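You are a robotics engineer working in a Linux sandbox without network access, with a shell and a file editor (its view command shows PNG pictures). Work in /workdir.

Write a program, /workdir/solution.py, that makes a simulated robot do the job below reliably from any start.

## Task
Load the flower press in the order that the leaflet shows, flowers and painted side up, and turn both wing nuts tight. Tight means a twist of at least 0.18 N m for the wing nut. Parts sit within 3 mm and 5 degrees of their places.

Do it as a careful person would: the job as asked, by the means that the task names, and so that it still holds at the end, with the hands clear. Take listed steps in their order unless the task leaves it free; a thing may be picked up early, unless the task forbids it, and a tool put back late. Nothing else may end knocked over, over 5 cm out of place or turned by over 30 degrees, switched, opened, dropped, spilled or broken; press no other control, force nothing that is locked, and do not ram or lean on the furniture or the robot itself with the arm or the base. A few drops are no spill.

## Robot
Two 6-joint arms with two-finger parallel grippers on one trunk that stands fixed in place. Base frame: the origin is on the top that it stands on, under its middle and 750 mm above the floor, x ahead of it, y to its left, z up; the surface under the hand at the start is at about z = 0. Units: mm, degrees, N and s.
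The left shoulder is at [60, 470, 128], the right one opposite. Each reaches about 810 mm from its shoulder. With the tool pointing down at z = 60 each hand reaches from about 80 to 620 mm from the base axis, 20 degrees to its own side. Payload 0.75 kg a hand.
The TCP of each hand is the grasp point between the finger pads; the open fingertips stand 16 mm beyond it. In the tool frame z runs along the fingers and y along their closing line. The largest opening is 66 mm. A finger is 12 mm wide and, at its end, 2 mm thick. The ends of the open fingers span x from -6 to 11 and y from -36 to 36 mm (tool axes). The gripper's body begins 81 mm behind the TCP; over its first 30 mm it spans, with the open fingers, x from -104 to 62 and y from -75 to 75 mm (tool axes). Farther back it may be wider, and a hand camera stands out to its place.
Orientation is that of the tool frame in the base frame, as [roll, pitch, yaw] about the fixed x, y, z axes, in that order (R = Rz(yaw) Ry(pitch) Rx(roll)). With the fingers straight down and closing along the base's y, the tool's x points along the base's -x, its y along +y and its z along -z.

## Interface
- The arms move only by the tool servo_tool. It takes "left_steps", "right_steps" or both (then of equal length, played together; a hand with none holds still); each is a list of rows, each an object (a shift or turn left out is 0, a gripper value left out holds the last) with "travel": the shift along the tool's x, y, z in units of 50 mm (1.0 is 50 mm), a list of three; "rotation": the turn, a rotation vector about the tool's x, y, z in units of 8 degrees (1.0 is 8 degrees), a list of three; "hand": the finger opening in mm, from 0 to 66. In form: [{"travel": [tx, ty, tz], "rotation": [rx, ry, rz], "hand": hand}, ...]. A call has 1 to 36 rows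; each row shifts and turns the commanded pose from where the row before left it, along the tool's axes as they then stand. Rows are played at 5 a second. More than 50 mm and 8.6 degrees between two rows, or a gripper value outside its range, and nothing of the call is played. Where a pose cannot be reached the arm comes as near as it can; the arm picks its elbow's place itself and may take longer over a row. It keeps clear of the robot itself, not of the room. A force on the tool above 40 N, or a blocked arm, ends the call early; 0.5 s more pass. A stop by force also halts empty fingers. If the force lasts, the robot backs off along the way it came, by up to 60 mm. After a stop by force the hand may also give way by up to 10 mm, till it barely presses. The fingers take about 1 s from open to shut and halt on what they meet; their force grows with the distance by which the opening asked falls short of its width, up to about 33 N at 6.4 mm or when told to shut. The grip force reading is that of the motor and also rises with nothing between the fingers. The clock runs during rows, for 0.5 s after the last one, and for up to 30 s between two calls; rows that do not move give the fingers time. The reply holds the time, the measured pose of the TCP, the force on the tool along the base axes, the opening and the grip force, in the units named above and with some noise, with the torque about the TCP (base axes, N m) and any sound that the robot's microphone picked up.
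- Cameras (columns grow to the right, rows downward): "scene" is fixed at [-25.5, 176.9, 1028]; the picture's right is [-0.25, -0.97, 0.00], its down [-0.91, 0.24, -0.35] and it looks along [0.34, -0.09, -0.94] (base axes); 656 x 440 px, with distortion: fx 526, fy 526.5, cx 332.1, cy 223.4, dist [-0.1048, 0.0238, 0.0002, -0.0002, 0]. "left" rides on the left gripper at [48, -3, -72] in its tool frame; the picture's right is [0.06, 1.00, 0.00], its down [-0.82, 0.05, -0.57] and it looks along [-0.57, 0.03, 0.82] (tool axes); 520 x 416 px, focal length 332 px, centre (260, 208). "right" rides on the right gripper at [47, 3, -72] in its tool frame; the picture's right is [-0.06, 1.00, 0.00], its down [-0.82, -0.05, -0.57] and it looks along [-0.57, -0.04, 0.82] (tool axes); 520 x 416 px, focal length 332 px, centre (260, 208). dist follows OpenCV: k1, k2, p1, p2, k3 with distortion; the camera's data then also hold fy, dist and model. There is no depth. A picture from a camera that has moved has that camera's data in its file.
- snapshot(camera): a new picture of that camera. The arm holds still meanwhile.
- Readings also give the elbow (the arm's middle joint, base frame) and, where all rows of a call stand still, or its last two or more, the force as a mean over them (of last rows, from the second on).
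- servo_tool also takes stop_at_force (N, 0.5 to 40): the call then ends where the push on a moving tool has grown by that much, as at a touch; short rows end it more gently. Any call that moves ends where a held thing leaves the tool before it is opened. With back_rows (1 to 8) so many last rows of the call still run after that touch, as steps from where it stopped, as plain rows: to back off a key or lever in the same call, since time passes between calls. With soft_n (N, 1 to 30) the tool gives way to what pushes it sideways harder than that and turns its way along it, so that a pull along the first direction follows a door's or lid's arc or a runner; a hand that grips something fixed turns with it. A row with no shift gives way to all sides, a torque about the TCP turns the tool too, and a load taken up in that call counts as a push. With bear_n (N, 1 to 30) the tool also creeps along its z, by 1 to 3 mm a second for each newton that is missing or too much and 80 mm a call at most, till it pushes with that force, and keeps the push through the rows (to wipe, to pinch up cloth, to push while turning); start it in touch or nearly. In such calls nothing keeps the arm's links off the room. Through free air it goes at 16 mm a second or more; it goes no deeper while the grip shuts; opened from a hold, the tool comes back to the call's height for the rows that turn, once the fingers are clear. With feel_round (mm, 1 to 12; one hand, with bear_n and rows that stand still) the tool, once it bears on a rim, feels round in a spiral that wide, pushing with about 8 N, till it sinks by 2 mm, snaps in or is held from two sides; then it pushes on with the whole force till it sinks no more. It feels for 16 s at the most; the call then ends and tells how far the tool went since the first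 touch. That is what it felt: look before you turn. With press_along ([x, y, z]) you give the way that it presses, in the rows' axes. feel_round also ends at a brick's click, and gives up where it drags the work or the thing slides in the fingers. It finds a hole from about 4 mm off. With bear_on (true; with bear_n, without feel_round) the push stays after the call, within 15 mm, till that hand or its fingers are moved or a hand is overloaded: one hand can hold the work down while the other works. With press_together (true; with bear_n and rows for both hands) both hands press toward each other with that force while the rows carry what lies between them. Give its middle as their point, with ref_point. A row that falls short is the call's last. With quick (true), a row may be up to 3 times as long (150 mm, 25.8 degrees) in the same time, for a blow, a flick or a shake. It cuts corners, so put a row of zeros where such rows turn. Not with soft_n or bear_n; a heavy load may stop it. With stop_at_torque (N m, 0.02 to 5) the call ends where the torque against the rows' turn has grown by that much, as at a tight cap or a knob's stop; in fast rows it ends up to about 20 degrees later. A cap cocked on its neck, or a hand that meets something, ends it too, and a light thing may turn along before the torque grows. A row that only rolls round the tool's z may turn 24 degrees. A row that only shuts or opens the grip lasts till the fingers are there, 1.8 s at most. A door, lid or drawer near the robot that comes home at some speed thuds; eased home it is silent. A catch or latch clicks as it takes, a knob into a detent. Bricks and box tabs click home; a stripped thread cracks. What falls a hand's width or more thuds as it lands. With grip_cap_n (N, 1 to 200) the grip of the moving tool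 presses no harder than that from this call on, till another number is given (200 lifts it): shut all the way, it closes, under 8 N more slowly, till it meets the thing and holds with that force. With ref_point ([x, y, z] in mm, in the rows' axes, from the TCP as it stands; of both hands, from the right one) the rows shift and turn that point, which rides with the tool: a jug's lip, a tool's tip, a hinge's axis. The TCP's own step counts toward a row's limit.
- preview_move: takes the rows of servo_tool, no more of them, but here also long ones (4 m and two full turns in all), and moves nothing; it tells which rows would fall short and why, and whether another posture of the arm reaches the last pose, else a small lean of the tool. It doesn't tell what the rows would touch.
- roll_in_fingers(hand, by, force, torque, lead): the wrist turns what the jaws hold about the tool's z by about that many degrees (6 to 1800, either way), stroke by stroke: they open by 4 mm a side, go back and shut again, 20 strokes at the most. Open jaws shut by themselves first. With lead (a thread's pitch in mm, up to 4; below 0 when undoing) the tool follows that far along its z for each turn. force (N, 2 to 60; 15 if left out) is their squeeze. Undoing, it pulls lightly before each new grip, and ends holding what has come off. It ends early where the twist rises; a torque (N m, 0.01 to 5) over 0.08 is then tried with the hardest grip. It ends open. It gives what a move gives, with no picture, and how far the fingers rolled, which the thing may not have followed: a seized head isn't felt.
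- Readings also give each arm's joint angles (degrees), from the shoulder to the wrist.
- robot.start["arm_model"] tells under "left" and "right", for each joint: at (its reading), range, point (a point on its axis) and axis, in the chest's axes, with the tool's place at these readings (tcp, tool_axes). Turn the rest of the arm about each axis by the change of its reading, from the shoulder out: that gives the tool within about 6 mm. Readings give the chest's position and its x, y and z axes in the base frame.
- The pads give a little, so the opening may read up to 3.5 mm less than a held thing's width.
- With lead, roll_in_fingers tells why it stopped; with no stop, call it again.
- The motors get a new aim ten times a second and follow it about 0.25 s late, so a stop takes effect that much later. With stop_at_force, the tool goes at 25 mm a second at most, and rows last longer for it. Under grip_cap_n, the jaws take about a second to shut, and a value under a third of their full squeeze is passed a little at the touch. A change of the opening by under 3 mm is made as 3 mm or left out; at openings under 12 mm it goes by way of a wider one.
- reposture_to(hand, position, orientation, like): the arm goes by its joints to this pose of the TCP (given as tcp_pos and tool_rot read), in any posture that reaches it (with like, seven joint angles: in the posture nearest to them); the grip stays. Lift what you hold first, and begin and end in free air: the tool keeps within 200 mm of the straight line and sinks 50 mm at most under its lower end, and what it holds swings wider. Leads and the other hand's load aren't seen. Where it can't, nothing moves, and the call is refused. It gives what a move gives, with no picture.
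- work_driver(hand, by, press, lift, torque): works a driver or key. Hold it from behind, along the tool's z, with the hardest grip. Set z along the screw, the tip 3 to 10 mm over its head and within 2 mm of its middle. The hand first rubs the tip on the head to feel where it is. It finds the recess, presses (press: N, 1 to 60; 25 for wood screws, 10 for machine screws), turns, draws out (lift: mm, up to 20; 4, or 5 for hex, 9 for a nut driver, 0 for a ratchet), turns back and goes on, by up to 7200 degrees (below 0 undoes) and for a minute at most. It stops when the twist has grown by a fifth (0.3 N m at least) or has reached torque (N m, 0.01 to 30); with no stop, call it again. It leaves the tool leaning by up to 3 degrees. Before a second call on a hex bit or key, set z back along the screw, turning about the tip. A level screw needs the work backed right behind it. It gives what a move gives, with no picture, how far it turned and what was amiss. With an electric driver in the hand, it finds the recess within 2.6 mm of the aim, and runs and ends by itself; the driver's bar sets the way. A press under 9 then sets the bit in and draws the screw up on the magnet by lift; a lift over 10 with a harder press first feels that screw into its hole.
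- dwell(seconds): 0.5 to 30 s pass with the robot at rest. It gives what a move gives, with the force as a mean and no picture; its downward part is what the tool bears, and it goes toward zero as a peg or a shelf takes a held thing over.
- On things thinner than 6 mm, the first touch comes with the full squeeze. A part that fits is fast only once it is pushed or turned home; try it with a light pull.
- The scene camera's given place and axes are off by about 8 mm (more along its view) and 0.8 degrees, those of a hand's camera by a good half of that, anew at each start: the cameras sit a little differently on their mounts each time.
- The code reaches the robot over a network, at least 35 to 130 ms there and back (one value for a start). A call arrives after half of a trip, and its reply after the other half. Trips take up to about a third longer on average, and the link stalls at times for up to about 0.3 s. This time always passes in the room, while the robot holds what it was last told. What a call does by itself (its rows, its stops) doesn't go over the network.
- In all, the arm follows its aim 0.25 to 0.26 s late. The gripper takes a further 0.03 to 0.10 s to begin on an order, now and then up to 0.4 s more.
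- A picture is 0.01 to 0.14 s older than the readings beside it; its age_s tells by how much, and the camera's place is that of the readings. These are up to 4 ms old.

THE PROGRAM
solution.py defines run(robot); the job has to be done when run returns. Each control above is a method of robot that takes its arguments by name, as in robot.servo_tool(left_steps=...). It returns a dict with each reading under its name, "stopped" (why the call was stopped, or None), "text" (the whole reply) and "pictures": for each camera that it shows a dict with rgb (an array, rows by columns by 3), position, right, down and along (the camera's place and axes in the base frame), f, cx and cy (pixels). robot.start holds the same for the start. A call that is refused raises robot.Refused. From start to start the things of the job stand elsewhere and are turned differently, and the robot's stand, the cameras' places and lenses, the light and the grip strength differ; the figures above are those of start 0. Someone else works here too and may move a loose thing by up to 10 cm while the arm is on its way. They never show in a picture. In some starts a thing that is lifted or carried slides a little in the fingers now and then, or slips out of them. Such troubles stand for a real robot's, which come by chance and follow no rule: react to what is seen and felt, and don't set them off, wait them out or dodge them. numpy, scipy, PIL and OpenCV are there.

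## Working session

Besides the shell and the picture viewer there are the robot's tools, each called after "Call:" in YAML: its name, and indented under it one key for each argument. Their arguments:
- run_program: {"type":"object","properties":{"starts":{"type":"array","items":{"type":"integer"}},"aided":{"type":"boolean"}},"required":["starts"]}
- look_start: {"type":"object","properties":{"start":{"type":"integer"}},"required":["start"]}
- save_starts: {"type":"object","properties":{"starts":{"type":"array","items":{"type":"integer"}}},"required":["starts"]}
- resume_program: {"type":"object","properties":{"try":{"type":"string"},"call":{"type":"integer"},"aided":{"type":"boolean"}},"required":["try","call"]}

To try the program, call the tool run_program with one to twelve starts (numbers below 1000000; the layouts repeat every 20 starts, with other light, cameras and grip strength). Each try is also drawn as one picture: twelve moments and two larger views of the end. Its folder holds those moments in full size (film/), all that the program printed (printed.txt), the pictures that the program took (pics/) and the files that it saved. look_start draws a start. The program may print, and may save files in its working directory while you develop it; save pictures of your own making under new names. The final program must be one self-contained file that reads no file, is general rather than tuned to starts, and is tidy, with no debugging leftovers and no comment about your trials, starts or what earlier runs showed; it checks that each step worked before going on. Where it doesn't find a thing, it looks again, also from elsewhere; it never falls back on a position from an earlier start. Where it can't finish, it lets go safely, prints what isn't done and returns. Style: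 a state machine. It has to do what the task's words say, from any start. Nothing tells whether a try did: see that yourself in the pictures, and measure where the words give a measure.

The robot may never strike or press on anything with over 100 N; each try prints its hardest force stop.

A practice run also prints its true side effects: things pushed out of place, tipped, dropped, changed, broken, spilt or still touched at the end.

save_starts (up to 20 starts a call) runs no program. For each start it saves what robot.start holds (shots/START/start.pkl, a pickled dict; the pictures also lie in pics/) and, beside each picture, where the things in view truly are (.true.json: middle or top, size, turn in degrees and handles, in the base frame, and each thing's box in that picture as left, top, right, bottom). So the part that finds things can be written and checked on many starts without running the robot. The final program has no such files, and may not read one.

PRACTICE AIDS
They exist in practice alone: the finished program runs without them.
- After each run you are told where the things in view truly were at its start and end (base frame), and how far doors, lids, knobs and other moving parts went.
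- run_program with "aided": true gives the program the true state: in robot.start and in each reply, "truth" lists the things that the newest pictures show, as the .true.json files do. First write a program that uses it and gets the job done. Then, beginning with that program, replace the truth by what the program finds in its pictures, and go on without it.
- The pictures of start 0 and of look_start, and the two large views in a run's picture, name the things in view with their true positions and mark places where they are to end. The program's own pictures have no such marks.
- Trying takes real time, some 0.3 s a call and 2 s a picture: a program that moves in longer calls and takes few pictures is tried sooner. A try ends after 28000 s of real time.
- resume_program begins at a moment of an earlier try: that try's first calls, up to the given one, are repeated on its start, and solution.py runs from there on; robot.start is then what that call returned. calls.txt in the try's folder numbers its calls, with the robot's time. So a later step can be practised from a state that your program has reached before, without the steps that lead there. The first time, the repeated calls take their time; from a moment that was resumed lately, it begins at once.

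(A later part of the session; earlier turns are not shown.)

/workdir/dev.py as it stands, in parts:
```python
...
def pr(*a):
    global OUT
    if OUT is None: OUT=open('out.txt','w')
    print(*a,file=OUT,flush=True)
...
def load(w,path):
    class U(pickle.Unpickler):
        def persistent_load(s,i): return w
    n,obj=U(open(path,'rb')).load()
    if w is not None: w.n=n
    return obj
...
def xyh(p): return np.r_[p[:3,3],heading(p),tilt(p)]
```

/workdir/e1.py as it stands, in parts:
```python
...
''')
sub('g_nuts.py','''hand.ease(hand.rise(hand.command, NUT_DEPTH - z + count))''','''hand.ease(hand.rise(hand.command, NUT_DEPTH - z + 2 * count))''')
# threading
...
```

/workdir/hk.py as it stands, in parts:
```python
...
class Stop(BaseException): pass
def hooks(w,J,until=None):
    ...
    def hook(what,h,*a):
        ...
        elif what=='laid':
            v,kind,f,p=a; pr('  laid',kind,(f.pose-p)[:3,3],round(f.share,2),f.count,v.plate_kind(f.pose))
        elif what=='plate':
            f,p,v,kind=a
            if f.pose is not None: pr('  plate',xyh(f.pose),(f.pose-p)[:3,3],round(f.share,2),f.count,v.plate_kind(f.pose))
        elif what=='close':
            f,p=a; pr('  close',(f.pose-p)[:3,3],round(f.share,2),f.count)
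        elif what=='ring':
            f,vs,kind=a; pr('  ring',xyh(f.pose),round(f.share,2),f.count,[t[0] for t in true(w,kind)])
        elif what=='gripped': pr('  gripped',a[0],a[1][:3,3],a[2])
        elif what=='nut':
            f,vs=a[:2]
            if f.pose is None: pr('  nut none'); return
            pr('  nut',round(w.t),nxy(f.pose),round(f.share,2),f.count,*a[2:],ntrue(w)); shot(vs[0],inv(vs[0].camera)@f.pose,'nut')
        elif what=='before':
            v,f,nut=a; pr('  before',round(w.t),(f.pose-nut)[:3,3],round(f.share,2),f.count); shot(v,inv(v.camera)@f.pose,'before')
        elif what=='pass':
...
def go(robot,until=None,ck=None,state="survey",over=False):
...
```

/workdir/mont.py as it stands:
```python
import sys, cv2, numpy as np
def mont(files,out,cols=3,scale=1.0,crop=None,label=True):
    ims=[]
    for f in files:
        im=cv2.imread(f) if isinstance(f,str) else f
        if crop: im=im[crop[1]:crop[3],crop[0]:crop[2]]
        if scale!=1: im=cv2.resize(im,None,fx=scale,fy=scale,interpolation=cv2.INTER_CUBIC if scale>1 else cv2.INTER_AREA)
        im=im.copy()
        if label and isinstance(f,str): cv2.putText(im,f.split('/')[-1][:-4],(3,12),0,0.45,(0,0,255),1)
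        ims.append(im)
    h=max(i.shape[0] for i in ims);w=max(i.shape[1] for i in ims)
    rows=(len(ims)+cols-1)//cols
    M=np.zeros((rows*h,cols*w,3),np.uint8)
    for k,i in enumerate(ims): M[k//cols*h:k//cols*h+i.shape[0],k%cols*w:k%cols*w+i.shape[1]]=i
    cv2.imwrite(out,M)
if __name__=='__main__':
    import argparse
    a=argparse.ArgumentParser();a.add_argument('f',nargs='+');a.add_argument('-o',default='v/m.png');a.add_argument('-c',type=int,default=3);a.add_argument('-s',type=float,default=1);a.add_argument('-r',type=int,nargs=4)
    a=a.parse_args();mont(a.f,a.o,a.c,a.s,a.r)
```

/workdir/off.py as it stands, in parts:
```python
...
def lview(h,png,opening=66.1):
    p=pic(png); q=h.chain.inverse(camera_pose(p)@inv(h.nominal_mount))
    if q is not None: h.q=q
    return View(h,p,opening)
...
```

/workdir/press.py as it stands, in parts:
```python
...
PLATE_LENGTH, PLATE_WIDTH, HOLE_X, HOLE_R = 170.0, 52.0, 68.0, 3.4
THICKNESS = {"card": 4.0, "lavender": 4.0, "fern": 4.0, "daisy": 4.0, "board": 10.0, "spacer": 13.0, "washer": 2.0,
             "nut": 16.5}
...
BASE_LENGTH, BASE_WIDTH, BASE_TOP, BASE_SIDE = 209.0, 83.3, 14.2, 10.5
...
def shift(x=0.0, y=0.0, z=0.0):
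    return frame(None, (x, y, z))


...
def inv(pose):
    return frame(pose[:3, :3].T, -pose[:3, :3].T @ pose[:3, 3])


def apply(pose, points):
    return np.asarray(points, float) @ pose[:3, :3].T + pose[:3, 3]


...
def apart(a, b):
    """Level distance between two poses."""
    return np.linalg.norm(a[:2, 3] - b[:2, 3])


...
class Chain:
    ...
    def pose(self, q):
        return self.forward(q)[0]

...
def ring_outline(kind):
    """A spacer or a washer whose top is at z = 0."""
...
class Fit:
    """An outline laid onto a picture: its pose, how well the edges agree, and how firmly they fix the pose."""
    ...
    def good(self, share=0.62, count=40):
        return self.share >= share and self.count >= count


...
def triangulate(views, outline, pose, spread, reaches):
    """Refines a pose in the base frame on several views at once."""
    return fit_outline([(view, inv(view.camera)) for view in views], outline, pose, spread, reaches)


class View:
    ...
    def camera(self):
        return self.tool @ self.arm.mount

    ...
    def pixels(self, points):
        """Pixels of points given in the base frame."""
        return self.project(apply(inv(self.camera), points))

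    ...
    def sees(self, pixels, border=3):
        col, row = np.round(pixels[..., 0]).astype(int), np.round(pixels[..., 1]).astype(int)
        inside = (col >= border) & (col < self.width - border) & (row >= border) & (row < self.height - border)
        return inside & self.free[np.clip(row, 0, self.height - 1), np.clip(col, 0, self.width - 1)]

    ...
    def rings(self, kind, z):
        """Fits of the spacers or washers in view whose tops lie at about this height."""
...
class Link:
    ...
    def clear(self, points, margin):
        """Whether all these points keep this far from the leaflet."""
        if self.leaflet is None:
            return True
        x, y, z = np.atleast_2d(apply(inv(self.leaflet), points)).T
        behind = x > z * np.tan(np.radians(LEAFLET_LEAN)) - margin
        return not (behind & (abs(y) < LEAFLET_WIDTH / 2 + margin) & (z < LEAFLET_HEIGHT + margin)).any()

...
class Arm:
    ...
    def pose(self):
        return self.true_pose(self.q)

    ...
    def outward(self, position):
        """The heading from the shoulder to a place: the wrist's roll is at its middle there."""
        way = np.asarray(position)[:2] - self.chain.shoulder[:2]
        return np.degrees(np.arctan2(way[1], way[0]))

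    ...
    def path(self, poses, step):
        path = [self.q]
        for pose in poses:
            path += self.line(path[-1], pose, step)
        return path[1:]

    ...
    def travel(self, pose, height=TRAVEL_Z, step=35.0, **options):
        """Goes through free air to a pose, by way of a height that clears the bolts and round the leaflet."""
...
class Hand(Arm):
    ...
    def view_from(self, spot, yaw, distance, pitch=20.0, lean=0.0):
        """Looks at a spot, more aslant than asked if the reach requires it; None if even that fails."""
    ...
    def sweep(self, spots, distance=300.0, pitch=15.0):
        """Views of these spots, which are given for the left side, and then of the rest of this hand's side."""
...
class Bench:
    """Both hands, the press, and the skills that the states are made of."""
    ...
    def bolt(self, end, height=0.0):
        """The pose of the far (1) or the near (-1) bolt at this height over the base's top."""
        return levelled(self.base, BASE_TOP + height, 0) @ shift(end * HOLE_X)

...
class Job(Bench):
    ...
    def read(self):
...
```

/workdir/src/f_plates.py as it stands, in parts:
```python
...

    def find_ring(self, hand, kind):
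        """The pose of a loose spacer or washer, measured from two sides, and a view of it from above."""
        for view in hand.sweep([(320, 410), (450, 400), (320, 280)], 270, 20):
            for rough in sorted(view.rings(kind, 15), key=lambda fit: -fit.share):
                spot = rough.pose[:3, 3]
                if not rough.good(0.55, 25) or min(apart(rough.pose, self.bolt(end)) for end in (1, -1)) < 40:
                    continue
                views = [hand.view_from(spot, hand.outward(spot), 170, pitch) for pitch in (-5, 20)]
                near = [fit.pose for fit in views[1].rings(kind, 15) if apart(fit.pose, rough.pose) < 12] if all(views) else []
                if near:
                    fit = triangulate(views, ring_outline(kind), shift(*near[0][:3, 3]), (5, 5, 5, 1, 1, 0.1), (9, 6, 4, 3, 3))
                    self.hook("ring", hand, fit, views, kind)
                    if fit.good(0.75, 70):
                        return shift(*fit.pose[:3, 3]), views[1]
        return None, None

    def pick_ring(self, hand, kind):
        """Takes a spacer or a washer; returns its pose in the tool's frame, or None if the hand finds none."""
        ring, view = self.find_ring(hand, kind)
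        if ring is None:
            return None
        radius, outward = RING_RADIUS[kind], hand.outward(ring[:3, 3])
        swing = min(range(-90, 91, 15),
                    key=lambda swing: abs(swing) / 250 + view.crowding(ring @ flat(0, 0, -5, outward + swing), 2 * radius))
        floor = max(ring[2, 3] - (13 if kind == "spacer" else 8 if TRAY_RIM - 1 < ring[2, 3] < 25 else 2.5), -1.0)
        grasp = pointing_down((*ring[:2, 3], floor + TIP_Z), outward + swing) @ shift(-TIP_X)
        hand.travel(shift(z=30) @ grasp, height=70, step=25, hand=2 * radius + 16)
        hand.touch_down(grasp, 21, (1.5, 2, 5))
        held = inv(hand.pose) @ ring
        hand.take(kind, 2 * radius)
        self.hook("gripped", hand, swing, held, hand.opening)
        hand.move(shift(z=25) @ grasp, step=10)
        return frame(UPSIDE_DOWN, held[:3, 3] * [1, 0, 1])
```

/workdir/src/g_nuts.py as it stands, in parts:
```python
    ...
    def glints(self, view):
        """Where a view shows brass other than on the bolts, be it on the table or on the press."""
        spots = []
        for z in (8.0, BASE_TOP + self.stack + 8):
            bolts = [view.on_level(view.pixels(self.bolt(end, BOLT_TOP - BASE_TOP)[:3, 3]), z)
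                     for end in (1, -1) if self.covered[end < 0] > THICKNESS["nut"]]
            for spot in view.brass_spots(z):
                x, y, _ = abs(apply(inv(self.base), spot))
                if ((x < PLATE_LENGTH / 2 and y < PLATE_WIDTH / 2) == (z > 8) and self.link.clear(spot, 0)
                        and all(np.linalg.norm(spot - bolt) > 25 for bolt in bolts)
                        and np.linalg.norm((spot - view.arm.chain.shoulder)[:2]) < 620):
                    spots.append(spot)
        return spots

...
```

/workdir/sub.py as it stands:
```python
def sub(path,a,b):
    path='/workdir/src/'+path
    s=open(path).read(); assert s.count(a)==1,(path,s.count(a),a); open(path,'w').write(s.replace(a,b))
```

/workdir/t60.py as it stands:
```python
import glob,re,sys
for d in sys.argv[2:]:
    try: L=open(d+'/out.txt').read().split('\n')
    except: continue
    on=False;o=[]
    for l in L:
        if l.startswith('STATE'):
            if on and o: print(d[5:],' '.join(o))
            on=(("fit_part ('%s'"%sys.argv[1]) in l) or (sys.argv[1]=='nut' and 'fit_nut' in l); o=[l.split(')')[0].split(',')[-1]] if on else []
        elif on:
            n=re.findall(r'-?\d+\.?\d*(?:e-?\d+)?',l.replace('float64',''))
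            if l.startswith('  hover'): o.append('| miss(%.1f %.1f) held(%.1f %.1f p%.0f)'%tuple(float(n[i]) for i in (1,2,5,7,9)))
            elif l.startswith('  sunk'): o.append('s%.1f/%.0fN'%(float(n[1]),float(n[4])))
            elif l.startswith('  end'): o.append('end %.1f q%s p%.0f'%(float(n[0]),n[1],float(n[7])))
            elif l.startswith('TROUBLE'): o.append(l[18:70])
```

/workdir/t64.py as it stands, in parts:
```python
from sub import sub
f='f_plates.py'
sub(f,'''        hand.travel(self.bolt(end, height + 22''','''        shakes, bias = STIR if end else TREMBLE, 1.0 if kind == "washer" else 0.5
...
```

```bash
cd /workdir; cat pm.py | head -20; cat > t65.py <<'E'
from off import *
import pm,sys
for d in sys.argv[1:]:
    pngs,R=pm.pngs(d)
    ck=max(glob.glob(d+'/ck_*.pkl'),key=lambda p:int(p.split('_')[-1][:-4])); J=load(None,ck); n=0
    for c,png in pngs.items():
        name,k,r=R[c-1]; h=getattr(J,k['camera'])
        ts=[t for t in r.get('truth') or [] if 'washer' in t['name'] and t['centre'][2]<9]
        if not ts: continue
        v=lview(h,png,r.get(k['camera']+'_gripper_width',66.1))
        for t in ts:
            p=np.array(t['centre']); dist=np.linalg.norm(v.camera[:3,3]-p)
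            if not v.sees(v.pixels(p),15) or (dist<200 and n>1): continue
            n+=dist<200
            o=[]
            for z in(15,2):
                fs=[f for f in v.rings('washer',z) if np.linalg.norm(f.pose[:2,3]-p[:2])<25]
                o.append([(f.pose[:3,3].round().tolist(),round(f.share,2),int(f.count)) for f in fs])
            print(d[5:],c,p,round(dist),*o)
E
python3 t65.py runs/046_start34 runs/047_start* runs/048_start29 2>&1 | sed 's/np.float64//g' | cut -c1-170 | head -40
```

```text
"""pm.py DIR call call ... : montage of the snapshots of those calls"""
import sys
from off import *
def pngs(d):
    rs=records(d); ps=sorted(glob.glob(d+'/pics/*.png'),key=lambda p:int(p.split('/')[-1].split('_')[0])); idx=[i for i,r in enumerate(rs,1) if r[0]=='snapshot']
    return dict(zip(idx,ps[len(ps)-len(idx):])),rs
if __name__=='__main__':
    m,rs=pngs(sys.argv[1])
    print(' '.join(m[int(a)] for a in sys.argv[2:]))
046_start34 344 [425.  47.   1.] 210 [] []
046_start34 346 [425.  47.   1.] 219 [] []
046_start34 352 [425.  47.   1.] 394 [([419.0, 42.0, 13.0], (0.94), 79)] [([426.0, 47.0, 2.0], (0.96), 81)]
046_start34 354 [425.  47.   1.] 376 [([420.0, 42.0, 12.0], (0.86), 72)] [([426.0, 47.0, 1.0], (0.88), 74)]
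046_start34 356 [425.  47.   1.] 379 [([422.0, 40.0, 12.0], (0.9), 76)] [([426.0, 47.0, 1.0], (0.93), 78)]
046_start34 358 [425.  47.   1.] 381 [] []
046_start34 360 [425.  47.   1.] 415 [] []
046_start34 362 [425.  47.   1.] 351 [([422.0, 42.0, 11.0], (0.86), 72)] [([426.0, 46.0, 2.0], (0.89), 75)]
046_start34 367 [425.  47.   1.] 393 [([420.0, 42.0, 12.0], (0.86), 72)] [([426.0, 47.0, 2.0], (0.88), 74)]
046_start34 369 [425.  47.   1.] 377 [([420.0, 42.0, 12.0], (0.86), 72)] [([426.0, 47.0, 1.0], (0.89), 75)]
046_start34 371 [425.  47.   1.] 382 [([421.0, 40.0, 12.0], (0.89), 75)] [([426.0, 47.0, 2.0], (0.92), 77)]
046_start34 373 [425.  47.   1.] 379 [] []
046_start34 375 [425.  47.   1.] 415 [] []
046_start34 377 [425.  47.   1.] 348 [([422.0, 42.0, 11.0], (0.86), 72)] [([426.0, 46.0, 2.0], (0.89), 75)]
046_start34 382 [425.  47.   1.] 394 [([418.0, 42.0, 13.0], (0.83), 70)] [([426.0, 47.0, 2.0], (0.83), 70)]
046_start34 384 [425.  47.   1.] 376 [([420.0, 42.0, 12.0], (0.87), 73)] [([426.0, 47.0, 2.0], (0.89), 75)]
046_start34 386 [425.  47.   1.] 383 [([422.0, 40.0, 12.0], (0.9), 76)] [([426.0, 46.0, 2.0], (0.93), 78)]
046_start34 388 [425.  47.   1.] 380 [] []
046_start34 390 [425.  47.   1.] 421 [] []
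046_start34 392 [425.  47.   1.] 346 [([423.0, 42.0, 11.0], (0.9), 76)] [([426.0, 46.0, 1.0], (0.9), 76)]
046_start34 397 [425.  47.   1.] 394 [([418.0, 42.0, 13.0], (0.85), 71)] [([425.0, 46.0, 3.0], (0.85), 71)]
046_start34 399 [425.  47.   1.] 376 [([420.0, 42.0, 12.0], (0.85), 71)] [([426.0, 47.0, 2.0], (0.86), 72)]
046_start34 401 [425.  47.   1.] 384 [([422.0, 40.0, 12.0], (0.9), 76)] [([426.0, 46.0, 2.0], (0.93), 78)]
046_start34 403 [425.  47.   1.] 378 [] [([425.0, 47.0, 3.0], (0.92), 77)]
046_start34 405 [425.  47.   1.] 415 [] []
046_start34 407 [425.  47.   1.] 350 [([422.0, 41.0, 11.0], (0.86), 72)] [([426.0, 46.0, 2.0], (0.93), 78)]
046_start34 412 [425.  47.   1.] 393 [([419.0, 42.0, 13.0], (0.83), 70)] [([426.0, 47.0, 2.0], (0.83), 70)]
046_start34 414 [425.  47.   1.] 378 [([420.0, 42.0, 12.0], (0.82), 69)] [([426.0, 47.0, 2.0], (0.83), 70)]
046_start34 416 [425.  47.   1.] 381 [([422.0, 40.0, 12.0], (0.95), 80)] [([426.0, 47.0, 1.0], (0.92), 77)]
046_start34 418 [425.  47.   1.] 379 [] []
046_start34 420 [425.  47.   1.] 415 [] []
046_start34 422 [425.  47.   1.] 351 [([423.0, 41.0, 11.0], (0.89), 75)] [([426.0, 46.0, 2.0], (0.89), 75)]
047_start34 151 [129.  68.   1.] 404 [] []
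048_start29 300 [ 274. -431.    6.] 277 [([277.0, -429.0, 9.0], (1.0), 84), ([251.0, -422.0, 14.0], (0.98), 82)] [([277.0, -430.0, 1.0], (0.99), 83)]
048_start29 302 [ 274. -431.    6.] 174 [([251.0, -422.0, 16.0], (0.92), 77), ([277.0, -430.0, 8.0], (0.79), 66)] [([278.0, -430.0, 4.0], (0.8), 67), ([252.0, -422.0, 13.
048_start29 304 [ 274. -431.    6.] 175 [([278.0, -429.0, 9.0], (0.92), 77), ([252.0, -422.0, 14.0], (0.9), 76)] [([278.0, -429.0, 4.0], (0.88), 74), ([252.0, -422.0, 13.
```

```bash
cd /workdir; cat > t66.py <<'E'
from sub import sub
f='f_plates.py'
s=open('src/'+f).read()
a=s.index('    def find_ring'); b=s.index('    def pick_ring')
sub(f,s[a:b],'''    def on_stack(self, point):
        """Whether a point lies over the plates of the press."""
        x, y, _ = abs(apply(inv(self.base), point))
        return x < PLATE_LENGTH / 2 and y < PLATE_WIDTH / 2

    def loose_rings(self, view, kind):
        """Rough places of the spacers or washers in a view that are not on a bolt, the clearest first."""
        fits = [fit for z, room in ((15, 40), (BASE_TOP + self.stack + THICKNESS[kind], 15)) for fit in view.rings(kind, z)
                if fit.good(0.55, 25) and self.on_stack(fit.pose[:3, 3]) == (z > 15)
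                and min(apart(fit.pose, self.bolt(end)) for end in (1, -1)) > room]
        return [fit.pose[:3, 3] for fit in sorted(fits, key=lambda fit: -fit.share)]

    def find_ring(self, hand, kind):
        """The pose of a loose spacer or washer, measured from two sides, and a view of it from above."""
        for view in hand.sweep([(320, 410), (450, 400), (320, 280)], 270, 20):
            for spot in self.loose_rings(view, kind):
                views = [hand.view_from(spot, hand.outward(spot), 170, pitch) for pitch in (-5, 20)]
                near = [rough.pose[:3, 3] for lower in (0, 10) if all(views) for rough in views[1].rings(kind, spot[2] - lower)]
                fits = [triangulate(views, ring_outline(kind), shift(*place), (5, 5, 5, 1, 1, 0.1), (9, 6, 4, 3, 3))
                        for place in near if np.linalg.norm((place - spot)[:2]) < 15]
                fit = max(fits, key=lambda fit: fit.count, default=Fit(None))
                self.hook("ring", hand, fit, views, kind)
                if fit.good(0.75, 70):
                    return shift(*fit.pose[:3, 3]), views[1]
        return None, None

''')
sub(f,"hand.travel(shift(z=30) @ grasp, height=70, step=25, hand=2 * radius + 16)","hand.travel(shift(z=30) @ grasp, height=grasp[2, 3] + 50, step=25, hand=2 * radius + 16)")
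sub('g_nuts.py','''                x, y, _ = abs(apply(inv(self.base), spot))
                if ((x < PLATE_LENGTH / 2 and y < PLATE_WIDTH / 2) == (z > 8) and self.link.clear(spot, 0)''','''                if (self.on_stack(spot) == (z > 8) and self.link.clear(spot, 0)''')
s=open('hk.py').read()
s=s.replace("f,vs,kind=a; pr('  ring',xyh(f.pose),","f,vs,kind=a; pr('  ring',None if f.pose is None else xyh(f.pose),"); open('hk.py','w').write(s)
E
python3 t66.py; ./build.sh; cat > t67.py <<'E'
from off import *
import pm,sys
Bench.hook=staticmethod(lambda *a:None)
for d,c,kind in (('runs/048_start29',300,'washer'),('runs/046_start34',352,'washer'),('runs/046_start35',325,'spacer'),('runs/046_start35',327,'spacer'),('runs/046_start35',329,'spacer')):
    pngs,R=pm.pngs(d)
    ck=max((p for p in glob.glob(d+'/ck_*.pkl') if int(p.split('_')[-1][:-4])<=c),key=lambda p:int(p.split('_')[-1][:-4])); J=load(None,ck)
    c=min(k for k in pngs if k>=c); name,k,r=R[c-1]; h=getattr(J,k['camera']); v=lview(h,pngs[c]); t=time.time()
    print(c,J.loose_rings(v,kind),time.time()-t)
E
python3 t67.py
```

```text
300 [array([ 277.27, -429.03,    8.73]), array([ 250.77, -421.96,   13.59])] 0.4134359359741211
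352 [array([418.94,  42.08,  12.54])] 0.26794886589050293
325 [array([433.95, 486.66,  15.26])] 0.3130652904510498
327 [array([434.09, 486.8 ,  14.51])] 0.3154621124267578
337 [] 0.26099276542663574
```

```bash
cd /workdir; cat > solution.py <<'E'
import sys; sys.path.insert(0,'/workdir')
from hk import *
def run(robot): go(robot)
E
```

```text
(no output)
```

Call:
run_program:
  starts: [40,41,42,43,44,45,46,47]
  aided: true

```text
start 40: the program ran to its end; ended at 1197 s after 678 calls; force stops 0; side effects: none; picture: runs/049_start40/film.png
truly, at the start (base frame, mm): flower press base middle [343.0, -36.0, 41.0], turned 4.0 degrees; corrugated card middle [241.0, 291.0, 16.0], turned -84.0 degrees; lavender blotter middle [395.0, -220.0, 16.0], turned -91.0 degrees; corrugated card middle [315.0, 297.0, 16.0], turned -85.0 degrees; fern blotter middle [245.0, -220.0, 16.0], turned -90.0 degrees; corrugated card middle [391.0, 304.0, 16.0], turned -86.0 degrees; daisy blotter middle [319.0, -220.0, 16.0], turned -89.0 degrees; corrugated card middle [464.0, 310.0, 16.0], turned -87.0 degrees; painted top board middle [469.0, -220.0, 19.0], turned -90.0 degrees; bobbin spacer middle [344.0, 447.0, 12.0], turned -91.0 degrees; washer middle [247.0, -350.0, 15.0], turned -90.0 degrees; bobbin spacer middle [390.0, 429.0, 12.0], turned 105.0 degrees; washer middle [302.0, -350.0, 15.0], turned -90.0 degrees; wing nut middle [356.0, -377.0, 12.0], turned -28.0 degrees; wing nut middle [549.0, -217.0, 6.0], turned 83.0 degrees; blotter tray middle [357.0, -255.0, 9.0], turned -90.0 degrees
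truly, at the end (base frame, mm): flower press base middle [343.0, -37.0, 41.0], turned 4.0 degrees; corrugated card middle [343.0, -37.0, 18.0], turned 4.0 degrees; lavender blotter middle [344.0, -36.0, 22.0], turned -176.0 degrees; corrugated card middle [343.0, -38.0, 26.0], turned 4.0 degrees; fern blotter middle [343.0, -37.0, 30.0], turned -176.0 degrees; corrugated card middle [344.0, -37.0, 34.0], turned 4.0 degrees; daisy blotter middle [343.0, -37.0, 38.0], turned -176.0 degrees; corrugated card middle [343.0, -37.0, 42.0], turned 3.0 degrees; painted top board middle [342.0, -37.0, 49.0], turned -176.0 degrees; bobbin spacer middle [275.0, -41.0, 60.0], turned -21.0 degrees; washer middle [410.0, -33.0, 68.0], turned -108.0 degrees; bobbin spacer middle [410.0, -33.0, 60.0], turned 117.0 degrees; washer middle [275.0, -42.0, 68.0], turned -39.0 degrees; wing nut middle [411.0, -32.0, 79.0], turned -114.0 degrees; wing nut middle [275.0, -42.0, 79.0], turned -120.0 degrees; blotter tray middle [357.0, -256.0, 9.0], turned -90.0 degrees
The press is loaded and tight.

start 41: the program ran to its end; ended at 1289 s after 777 calls; force stops 0; side effects: none; picture: runs/049_start41/film.png
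truly, at the start (base frame, mm): flower press base middle [374.0, -65.0, 41.0], turned -160.0 degrees; corrugated card middle [222.0, 215.0, 16.0], turned -89.0 degrees; lavender blotter middle [389.0, -293.0, 16.0], turned -91.0 degrees; corrugated card middle [296.0, 214.0, 16.0], turned -90.0 degrees; fern blotter middle [239.0, -293.0, 16.0], turned -90.0 degrees; corrugated card middle [372.0, 214.0, 16.0], turned -91.0 degrees; daisy blotter middle [313.0, -293.0, 16.0], turned -89.0 degrees; corrugated card middle [446.0, 213.0, 16.0], turned -92.0 degrees; painted top board middle [463.0, -293.0, 19.0], turned -90.0 degrees; bobbin spacer middle [386.0, 401.0, 7.0], turned 44.0 degrees; washer middle [241.0, -423.0, 15.0], turned -90.0 degrees; bobbin spacer middle [310.0, 334.0, 12.0], turned -9.0 degrees; washer middle [296.0, -423.0, 15.0], turned -90.0 degrees; wing nut middle [349.0, -449.0, 12.0], turned 108.0 degrees; wing nut middle [501.0, -470.0, 9.0], turned 156.0 degrees; card tray middle [334.0, 249.0, 7.0], turned -91.0 degrees
truly, at the end (base frame, mm): flower press base middle [372.0, -67.0, 41.0], turned -160.0 degrees; corrugated card middle [372.0, -68.0, 18.0], turned 20.0 degrees; lavender blotter middle [372.0, -66.0, 22.0], turned -160.0 degrees; corrugated card middle [372.0, -68.0, 26.0], turned 20.0 degrees; fern blotter middle [372.0, -68.0, 30.0], turned -160.0 degrees; corrugated card middle [372.0, -68.0, 34.0], turned 20.0 degrees; daisy blotter middle [371.0, -67.0, 38.0], turned -160.0 degrees; corrugated card middle [372.0, -67.0, 42.0], turned 20.0 degrees; painted top board middle [371.0, -68.0, 49.0], turned -161.0 degrees; bobbin spacer middle [307.0, -90.0, 60.0], turned 129.0 degrees; washer middle [307.0, -91.0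, 68.0], turned -92.0 degrees; bobbin spacer middle [435.0, -45.0, 60.0], turned 44.0 degrees; washer middle [435.0, -45.0, 68.0], turned -95.0 degrees; wing nut middle [436.0, -44.0, 79.0], turned -97.0 degrees; wing nut middle [307.0, -90.0, 79.0], turned -112.0 degrees; card tray middle [334.0, 250.0, 7.0], turned -90.0 degrees
tighten: the wrist was stopped while turning a nut
tighten: the wrist was stopped while turning a nut
The press is loaded and tight.

start 42: the program ran to its end; ended at 1241 s after 698 calls; force stops 0; side effects: none; picture: runs/049_start42/film.png
truly, at the start (base frame, mm): flower press base middle [304.0, 21.0, 41.0], turned -134.0 degrees; corrugated card middle [245.0, 320.0, 16.0], turned -89.0 degrees; lavender blotter middle [395.0, -220.0, 16.0], turned -91.0 degrees; corrugated card middle [319.0, 320.0, 16.0], turned -89.0 degrees; fern blotter middle [245.0, -220.0, 16.0], turned -90.0 degrees; corrugated card middle [395.0, 320.0, 16.0], turned -91.0 degrees; daisy blotter middle [319.0, -220.0, 16.0], turned -89.0 degrees; corrugated card middle [469.0, 320.0, 16.0], turned -91.0 degrees; painted top board middle [469.0, -220.0, 19.0], turned -90.0 degrees; bobbin spacer middle [297.0, 450.0, 12.0], turned -90.0 degrees; washer middle [247.0, -350.0, 15.0], turned -90.0 degrees; bobbin spacer middle [429.0, 502.0, 7.0], turned -131.0 degrees; washer middle [302.0, -350.0, 15.0], turned -90.0 degrees; wing nut middle [406.0, -367.0, 12.0], turned 71.0 degrees; wing nut middle [509.0, -419.0, 6.0], turned -5.0 degrees; blotter tray middle [357.0, -255.0, 9.0], turned -90.0 degrees
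truly, at the end (base frame, mm): flower press base middle [299.0, 12.0, 41.0], turned -133.0 degrees; corrugated card middle [299.0, 11.0, 18.0], turned 47.0 degrees; lavender blotter middle [298.0, 13.0, 22.0], turned -133.0 degrees; corrugated card middle [298.0, 11.0, 26.0], turned 46.0 degrees; fern blotter middle [298.0, 13.0, 30.0], turned -133.0 degrees; corrugated card middle [300.0, 12.0, 34.0], turned 47.0 degrees; daisy blotter middle [299.0, 12.0, 38.0], turned -133.0 degrees; corrugated card middle [299.0, 10.0, 42.0], turned 47.0 degrees; painted top board middle [299.0, 12.0, 49.0], turned -134.0 degrees; bobbin spacer middle [252.0, -37.0, 60.0], turned -39.0 degrees; washer middle [346.0, 61.0, 68.0], turned -113.0 degrees; bobbin spacer middle [345.0, 60.0, 60.0], turned -2.0 degrees; washer middle [252.0, -38.0, 68.0], turned -68.0 degrees; wing nut middle [345.0, 61.0, 79.0], turned -65.0 degrees; wing nut middle [252.0, -38.0, 79.0], turned -69.0 degrees; blotter tray middle [357.0, -256.0, 9.0], turned -90.0 degrees
The press is loaded and tight.

start 43: the program ran to its end; ended at 1292 s after 725 calls; force stops 0; side effects: none; picture: runs/049_start43/film.png
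truly, at the start (base frame, mm): flower press base middle [294.0, -68.0, 41.0], turned 74.0 degrees; corrugated card middle [245.0, 220.0, 16.0], turned -89.0 degrees; lavender blotter middle [395.0, -320.0, 16.0], turned -91.0 degrees; corrugated card middle [319.0, 220.0, 16.0], turned -90.0 degrees; fern blotter middle [245.0, -320.0, 16.0], turned -90.0 degrees; corrugated card middle [395.0, 220.0, 16.0], turned -91.0 degrees; daisy blotter middle [319.0, -320.0, 16.0], turned -89.0 degrees; corrugated card middle [469.0, 220.0, 16.0], turned -92.0 degrees; painted top board middle [469.0, -320.0, 19.0], turned -90.0 degrees; bobbin spacer middle [465.0, 400.0, 7.0], turned -47.0 degrees; bobbin spacer middle [386.0, 370.0, 12.0], turned -90.0 degrees; wing nut middle [340.0, -445.0, 12.0], turned 135.0 degrees; wing nut middle [533.0, -335.0, 6.0], turned 9.0 degrees; blotter tray middle [357.0, -355.0, 9.0], turned -90.0 degrees; card tray middle [357.0, 255.0, 7.0], turned -90.0 degrees; press leaflet middle [634.0, -38.0, 133.0], turned -89.0 degrees
truly, at the end (base frame, mm): flower press base middle [287.0, -60.0, 41.0], turned 75.0 degrees; corrugated card middle [288.0, -60.0, 18.0], turned 75.0 degrees; lavender blotter middle [287.0, -60.0, 22.0], turned -106.0 degrees; corrugated card middle [288.0, -60.0, 26.0], turned 74.0 degrees; fern blotter middle [288.0, -60.0, 30.0], turned -106.0 degrees; corrugated card middle [288.0, -61.0, 34.0], turned 75.0 degrees; daisy blotter middle [287.0, -59.0, 38.0], turned -105.0 degrees; corrugated card middle [288.0, -60.0, 42.0], turned 74.0 degrees; painted top board middle [287.0, -60.0, 49.0], turned -106.0 degrees; bobbin spacer middle [269.0, -126.0, 60.0], turned 97.0 degrees; washer middle [269.0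, -125.0, 68.0], turned -79.0 degrees; bobbin spacer middle [305.0, 5.0, 60.0], turned 78.0 degrees; washer middle [305.0, 5.0, 68.0], turned -23.0 degrees; wing nut middle [269.0, -126.0, 79.0], turned -61.0 degrees; wing nut middle [305.0, 5.0, 79.0], turned -44.0 degrees; card tray middle [358.0, 257.0, 7.0], turned -90.0 degrees
The press is loaded and tight.

start 44: the program ran to its end; ended at 1266 s after 714 calls; force stops 0; side effects: none; picture: runs/049_start44/film.png
truly, at the start (base frame, mm): flower press base middle [277.0, 19.0, 41.0], turned -30.0 degrees; corrugated card middle [247.0, 286.0, 16.0], turned -86.0 degrees; lavender blotter middle [392.0, -258.0, 16.0], turned -91.0 degrees; corrugated card middle [321.0, 289.0, 16.0], turned -87.0 degrees; fern blotter middle [242.0, -258.0, 16.0], turned -90.0 degrees; corrugated card middle [397.0, 292.0, 16.0], turned -88.0 degrees; daisy blotter middle [316.0, -258.0, 16.0], turned -89.0 degrees; corrugated card middle [470.0, 296.0, 16.0], turned -89.0 degrees; painted top board middle [466.0, -257.0, 19.0], turned -90.0 degrees; washer middle [245.0, -388.0, 15.0], turned -90.0 degrees; bobbin spacer middle [377.0, 435.0, 12.0], turned 113.0 degrees; washer middle [300.0, -388.0, 15.0], turned -90.0 degrees; wing nut middle [402.0, -389.0, 12.0], turned -28.0 degrees; wing nut middle [551.0, -210.0, 6.0], turned 99.0 degrees; blotter tray middle [355.0, -293.0, 9.0], turned -90.0 degrees; card tray middle [357.0, 326.0, 7.0], turned -88.0 degrees
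truly, at the end (base frame, mm): flower press base middle [271.0, 12.0, 41.0], turned -30.0 degrees; corrugated card middle [271.0, 11.0, 18.0], turned -30.0 degrees; lavender blotter middle [271.0, 12.0, 22.0], turned 150.0 degrees; corrugated card middle [270.0, 11.0, 26.0], turned -30.0 degrees; fern blotter middle [271.0, 12.0, 30.0], turned 150.0 degrees; corrugated card middle [271.0, 12.0, 34.0], turned -30.0 degrees; daisy blotter middle [271.0, 12.0, 38.0], turned 150.0 degrees; corrugated card middle [271.0, 11.0, 42.0], turned -30.0 degrees; painted top board middle [270.0, 12.0, 49.0], turned 149.0 degrees; bobbin spacer middle [328.0, -22.0, 60.0], turned -31.0 degrees; washer middle [329.0, -21.0, 68.0], turned 170.0 degrees; bobbin spacer middle [211.0, 46.0, 60.0], turned 173.0 degrees; washer middle [211.0, 46.0, 68.0], turned -142.0 degrees; wing nut middle [329.0, -22.0, 79.0], turned 112.0 degrees; wing nut middle [212.0, 47.0, 79.0], turned -147.0 degrees; blotter tray middle [355.0, -296.0, 9.0], turned -90.0 degrees
fit_part: the left arm was stopped while lining up
The press is loaded and tight.

start 45: the program ran to its end; ended at 1221 s after 702 calls; force stops 0; side effects: none; picture: runs/049_start45/film.png
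truly, at the start (base frame, mm): flower press base middle [285.0, 87.0, 41.0], turned -153.0 degrees; corrugated card middle [229.0, 323.0, 16.0], turned -92.0 degrees; lavender blotter middle [395.0, -220.0, 16.0], turned -91.0 degrees; corrugated card middle [303.0, 318.0, 16.0], turned -93.0 degrees; fern blotter middle [245.0, -220.0, 16.0], turned -90.0 degrees; corrugated card middle [379.0, 313.0, 16.0], turned -94.0 degrees; daisy blotter middle [319.0, -220.0, 16.0], turned -89.0 degrees; corrugated card middle [453.0, 308.0, 16.0], turned -95.0 degrees; painted top board middle [469.0, -220.0, 19.0], turned -90.0 degrees; bobbin spacer middle [290.0, 449.0, 12.0], turned -94.0 degrees; washer middle [247.0, -350.0, 15.0], turned -90.0 degrees; bobbin spacer middle [401.0, 465.0, 12.0], turned -4.0 degrees; washer middle [302.0, -350.0, 15.0], turned -90.0 degrees; wing nut middle [377.0, -348.0, 15.0], turned -10.0 degrees; wing nut middle [466.0, -346.0, 12.0], turned -90.0 degrees; card tray middle [343.0, 350.0, 7.0], turned -94.0 degrees
truly, at the end (base frame, mm): flower press base middle [283.0, 79.0, 41.0], turned -153.0 degrees; corrugated card middle [284.0, 79.0, 18.0], turned 27.0 degrees; lavender blotter middle [283.0, 80.0, 22.0], turned -153.0 degrees; corrugated card middle [284.0, 79.0, 26.0], turned 27.0 degrees; fern blotter middle [283.0, 80.0, 30.0], turned -153.0 degrees; corrugated card middle [284.0, 80.0, 34.0], turned 27.0 degrees; daisy blotter middle [283.0, 80.0, 38.0], turned -153.0 degrees; corrugated card middle [284.0, 79.0, 42.0], turned 27.0 degrees; painted top board middle [282.0, 79.0, 49.0], turned -154.0 degrees; bobbin spacer middle [221.0, 48.0, 60.0], turned -69.0 degrees; washer middle [222.0, 48.0, 68.0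], turned 180.0 degrees; bobbin spacer middle [343.0, 109.0, 60.0], turned 94.0 degrees; washer middle [343.0, 109.0, 68.0], turned -86.0 degrees; wing nut middle [222.0, 48.0, 79.0], turned -115.0 degrees; wing nut middle [343.0, 110.0, 79.0], turned -82.0 degrees; blotter tray middle [357.0, -256.0, 9.0], turned -90.0 degrees
The press is loaded and tight.

start 46: the program ran to its end; ended at 1250 s after 667 calls; force stops 0; side effects: none; picture: runs/049_start46/film.png
truly, at the start (base frame, mm): flower press base middle [274.0, 21.0, 41.0], turned -9.0 degrees; corrugated card middle [221.0, 338.0, 16.0], turned -90.0 degrees; lavender blotter middle [390.0, -215.0, 16.0], turned -93.0 degrees; corrugated card middle [295.0, 335.0, 16.0], turned -91.0 degrees; fern blotter middle [241.0, -211.0, 16.0], turned -92.0 degrees; corrugated card middle [371.0, 333.0, 16.0], turned -92.0 degrees; daisy blotter middle [315.0, -213.0, 16.0], turned -91.0 degrees; corrugated card middle [445.0, 331.0, 16.0], turned -93.0 degrees; painted top board middle [464.0, -217.0, 19.0], turned -92.0 degrees; bobbin spacer middle [336.0, 476.0, 12.0], turned 67.0 degrees; bobbin spacer middle [379.0, 490.0, 12.0], turned 179.0 degrees; wing nut middle [369.0, -342.0, 15.0], turned -12.0 degrees; blotter tray middle [352.0, -249.0, 9.0], turned -92.0 degrees; card tray middle [334.0, 369.0, 7.0], turned -92.0 degrees; press leaflet middle [627.0, 52.0, 133.0], turned -90.0 degrees
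truly, at the end (base frame, mm): flower press base middle [277.0, -4.0, 41.0], turned -1.0 degrees; corrugated card middle [277.0, -5.0, 18.0], turned -1.0 degrees; lavender blotter middle [277.0, -3.0, 22.0], turned 179.0 degrees; corrugated card middle [277.0, -5.0, 26.0], turned -1.0 degrees; fern blotter middle [276.0, -4.0, 30.0], turned 178.0 degrees; corrugated card middle [277.0, -4.0, 34.0], turned -1.0 degrees; daisy blotter middle [276.0, -4.0, 38.0], turned 179.0 degrees; corrugated card middle [277.0, -4.0, 42.0], turned -1.0 degrees; painted top board middle [276.0, -4.0, 49.0], turned 178.0 degrees; bobbin spacer middle [345.0, -6.0, 60.0], turned 67.0 degrees; washer middle [209.0, -3.0, 68.0], turned -159.0 degrees; bobbin spacer middle [209.0, -2.0, 60.0], turned -99.0 degrees; washer middle [344.0, -5.0, 68.0], turned -116.0 degrees; wing nut middle [209.0, -3.0, 79.0], turned -123.0 degrees; wing nut middle [345.0, -5.0, 79.0], turned -114.0 degrees; blotter tray middle [351.0, -251.0, 9.0], turned -92.0 degrees
The press is loaded and tight.

start 47: the program ran to its end; ended at 1224 s after 687 calls; force stops 0; side effects: none; picture: runs/049_start47/film.png
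truly, at the start (base frame, mm): flower press base middle [282.0, -72.0, 41.0], turned -148.0 degrees; corrugated card middle [233.0, 221.0, 16.0], turned -90.0 degrees; lavender blotter middle [396.0, -298.0, 16.0], turned -94.0 degrees; corrugated card middle [307.0, 220.0, 16.0], turned -91.0 degrees; fern blotter middle [246.0, -290.0, 16.0], turned -93.0 degrees; corrugated card middle [383.0, 219.0, 16.0], turned -92.0 degrees; daisy blotter middle [320.0, -294.0, 16.0], turned -92.0 degrees; corrugated card middle [457.0, 217.0, 16.0], turned -93.0 degrees; painted top board middle [470.0, -302.0, 19.0], turned -93.0 degrees; washer middle [242.0, -420.0, 15.0], turned -93.0 degrees; bobbin spacer middle [344.0, 340.0, 12.0], turned 164.0 degrees; washer middle [297.0, -423.0, 15.0], turned -93.0 degrees; wing nut middle [390.0, -436.0, 12.0], turned 94.0 degrees; wing nut middle [567.0, -385.0, 6.0], turned -172.0 degrees; card tray middle [346.0, 254.0, 7.0], turned -91.0 degrees; blotter tray middle [357.0, -331.0, 9.0], turned -93.0 degrees
truly, at the end (base frame, mm): flower press base middle [279.0, -71.0, 41.0], turned -148.0 degrees; corrugated card middle [280.0, -72.0, 18.0], turned 32.0 degrees; lavender blotter middle [279.0, -70.0, 22.0], turned -148.0 degrees; corrugated card middle [279.0, -72.0, 26.0], turned 32.0 degrees; fern blotter middle [279.0, -71.0, 30.0], turned -148.0 degrees; corrugated card middle [279.0, -71.0, 34.0], turned 32.0 degrees; daisy blotter middle [279.0, -71.0, 38.0], turned -148.0 degrees; corrugated card middle [279.0, -72.0, 42.0], turned 32.0 degrees; painted top board middle [279.0, -72.0, 49.0], turned -148.0 degrees; bobbin spacer middle [221.0, -108.0, 60.0], turned 11.0 degrees; washer middle [221.0, -107.0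, 68.0], turned -125.0 degrees; bobbin spacer middle [336.0, -35.0, 60.0], turned -136.0 degrees; washer middle [336.0, -35.0, 68.0], turned -82.0 degrees; wing nut middle [337.0, -35.0, 79.0], turned -93.0 degrees; wing nut middle [222.0, -107.0, 79.0], turned -93.0 degrees; card tray middle [345.0, 256.0, 7.0], turned -91.0 degrees
The press is loaded and tight.
```

```bash
cd /workdir; mkdir -p old/src_049; cp src/*.py old/src_049/; grep -H "TROUBLE" runs/049_start*/out.txt | cut -c10-230; for k in spacer washer nut; do python3 t60.py $k runs/049_start* | cut -c5-200; done
```

```text
start41/out.txt:TROUBLE 943 call 525 tighten the wrist was stopped while turning a nut stopped in row 1 (right hand): the held thing left the tool; the commanded pose is now the measured one
start41/out.txt:TROUBLE 1053 call 584 tighten the wrist was stopped while turning a nut stopped in row 11 (right hand): the held thing left the tool; the commanded pose is now the measured one
start44/out.txt:TROUBLE 363 call 191 fit_part the left arm was stopped while lining up stopped in row 9 (left hand): the held thing left the tool; the commanded pose is now the measured one
start40  1 | miss(-0.2 0.6) held(3.0 3.6 p1) s5.3/-1N end 5.2 q0.83 p-0
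start40  -1 | miss(-0.2 0.7) held(3.5 3.0 p0) s5.1/1N end 5.3 q0.84 p0
start41  1 | miss(-0.2 -0.2) held(2.1 3.6 p-1) s10.0/3N end 10.0 q0.79 p-1
start41  -1 | miss(0.1 -0.0) held(4.2 3.8 p-1) s5.2/2N end 5.0 q0.8 p-0
start42  1 | miss(-0.3 -0.6) held(2.9 4.4 p1) s3.3/1N s9.8/0N end 9.5 q0.83 p-1
start42  -1 | miss(0.3 -0.3) held(3.1 2.6 p-1) s5.1/1N end 4.9 q0.82 p-1
start43  1 | miss(-0.7 -0.7) held(4.9 2.9 p-0) s6.9/-3N end 6.8 q0.78 p-0
start43  -1 | miss(-0.1 -0.3) held(4.0 4.1 p-0) s4.7/1N s13.8/-1N end 13.7 q0.82 p-0
start44  1 | miss(-0.3 0.7) held(4.9 2.9 p1) s5.2/-3N end 4.7 q0.83 p0
start44  -1 | miss(-0.7 0.5) held(6.6 2.6 p0) s8.1/2N end 7.8 q0.84 p-0
start45  1 | miss(-0.6 -0.8) held(3.9 2.7 p1) s8.0/0N end 6.8 q0.89 p13
start45  -1 | miss(-0.6 0.7) held(2.8 3.7 p-0) s6.9/1N end 6.9 q0.82 p0
start46  1 | miss(0.4 0.1) held(3.8 3.2 p1) s3.2/-0N s9.8/2N end 9.7 q0.76 p2
start46  -1 | miss(-0.9 0.3) held(4.2 3.2 p2) s4.7/1N s10.8/0N end 10.9 q0.79 p3
start47  1 | miss(-0.4 0.5) held(3.1 3.4 p1) s1.5/3N s7.9/-3N end 7.1 q0.8 p-1
start47  -1 | miss(0.2 1.0) held(3.0 4.0 p-0) s4.2/-0N s12.0/-0N end 12.1 q0.86 p3
start40  1 | miss(-0.8 0.0) held(3.0 8.6 p0) s6.5/2N end 7.3 q0.84 p-1
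start40  -1 | miss(0.1 0.3) held(2.2 8.2 p-0) s5.8/1N end 6.3 q0.75 p-1
start41  1 | miss(-1.1 -0.0) held(0.8 6.9 p-1) s6.1/3N end 7.1 q0.81 p-2
start41  -1 | miss(-0.6 -0.5) held(2.7 7.0 p-0) s6.6/-1N end 7.3 q0.77 p-1
start42  1 | miss(0.0 -0.3) held(3.5 9.7 p-1) s7.6/-1N end 7.8 q0.75 p-1
start42  -1 | miss(-0.2 0.1) held(1.9 7.6 p-3) s5.8/-0N end 5.4 q0.77 p-2
start43  1 | miss(0.3 0.6) held(2.6 8.0 p-0) s6.1/1N end 6.8 q0.78 p-1
start43  -1 | miss(-0.1 -0.0) held(3.1 8.6 p-0) s5.9/0N end 5.9 q0.65 p3
start44  1 | miss(0.6 0.3) held(2.2 7.9 p0) s6.3/1N end 7.0 q0.81 p-1
start44  -1 | miss(-0.6 -0.1) held(2.7 8.1 p-0) s6.5/2N end 6.2 q0.76 p-0
start45  1 | miss(0.8 0.5) held(2.6 7.2 p-1) s4.8/-2N s11.1/-2N end 11.6 q0.83 p-1
start45  -1 | miss(0.3 -0.2) held(2.8 7.9 p-1) s4.7/0N s8.0/8N end 8.7 q0.73 p-6
start46  1 | miss(-0.9 -0.3) held(2.0 8.2 p0) s8.5/1N end 8.9 q0.83 p-1
start46  -1 | miss(0.1 -0.4) held(2.5 7.5 p-2) s6.8/2N end 7.8 q0.79 p-4
start47  1 | miss(-0.3 -0.4) held(0.2 6.8 p1) s4.9/2N s5.9/13N end 6.9 q0.82 p-1
start47  -1 | miss(-0.9 -0.1) held(2.5 9.1 p-1) s6.4/-0N end 8.3 q0.77 p1
start40  1 | miss(-0.4 -0.6) held(6.2 4.7 p0) s7.9/-1N end 6.3 q0.94 p1
start40  -1 | miss(-0.7 0.2) held(4.8 4.3 p-0) s5.2/-1N end 4.5 q0.92 p2
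start41  1 | miss(0.8 -0.2) held(3.1 4.6 p-0) s4.0/2N s9.3/1N end 4.6 q0.98 p0
start41  -1 | miss(-0.9 0.2) held(4.5 3.4 p5) s5.2/-0N end 3.8 q0.92 p7
start42  1 | miss(0.7 -0.0) held(2.6 4.8 p-0) s2.4/5N s11.0/1N end 5.3 q0.96 p1
start42  -1 | miss(0.2 0.9) held(3.9 4.5 p-1) s6.3/1N end 5.1 q0.84 p1
start43  1 | miss(1.0 -0.0) held(3.5 5.1 p-1) s3.8/-0N s10.4/-1N end 4.2 q1.0 p1
start43  -1 | miss(-0.7 -0.7) held(2.7 0.7 p-1) s6.5/0N end 6.0 q0.92 p1
start44  1 | miss(0.3 0.2) held(2.1 4.0 p-1) s4.5/0N s9.8/9N end 5.2 q1.0 p1
start44  -1 | miss(0.7 -0.5) held(3.7 3.2 p-1) s4.9/-0N s9.1/2N end 5.8 q0.92 p1
start45  1 | miss(0.5 -0.7) held(3.1 -0.7 p-1) s1.9/0N s7.9/4N end 7.1 q0.96 p2
start45  -1 | miss(-0.4 0.1) held(2.2 2.3 p2) s4.1/0N s8.3/4N end 4.4 q0.92 p2
start46  1 | miss(-0.1 -0.3) held(2.5 2.9 p-1) s4.4/6N s6.7/12N end 2.3 q0.94 p1 | miss(0.3 0.7) held(2.6 -1.6 p-3) s3.3/-2N s5.7/12N end 3.6 q0.94 p1
start46  -1 | miss(-0.9 0.2) held(2.0 5.2 p-0) s4.6/0N s9.9/7N end 5.4 q0.98 p1
start47  1 | miss(-0.0 0.3) held(4.0 5.3 p-1) s4.3/-1N s8.7/5N end 5.6 q0.96 p1
start47  -1 | miss(-0.8 0.5) held(3.4 0.1 p0) s3.8/-1N s5.3/7N end 4.0 q0.78 p2
```

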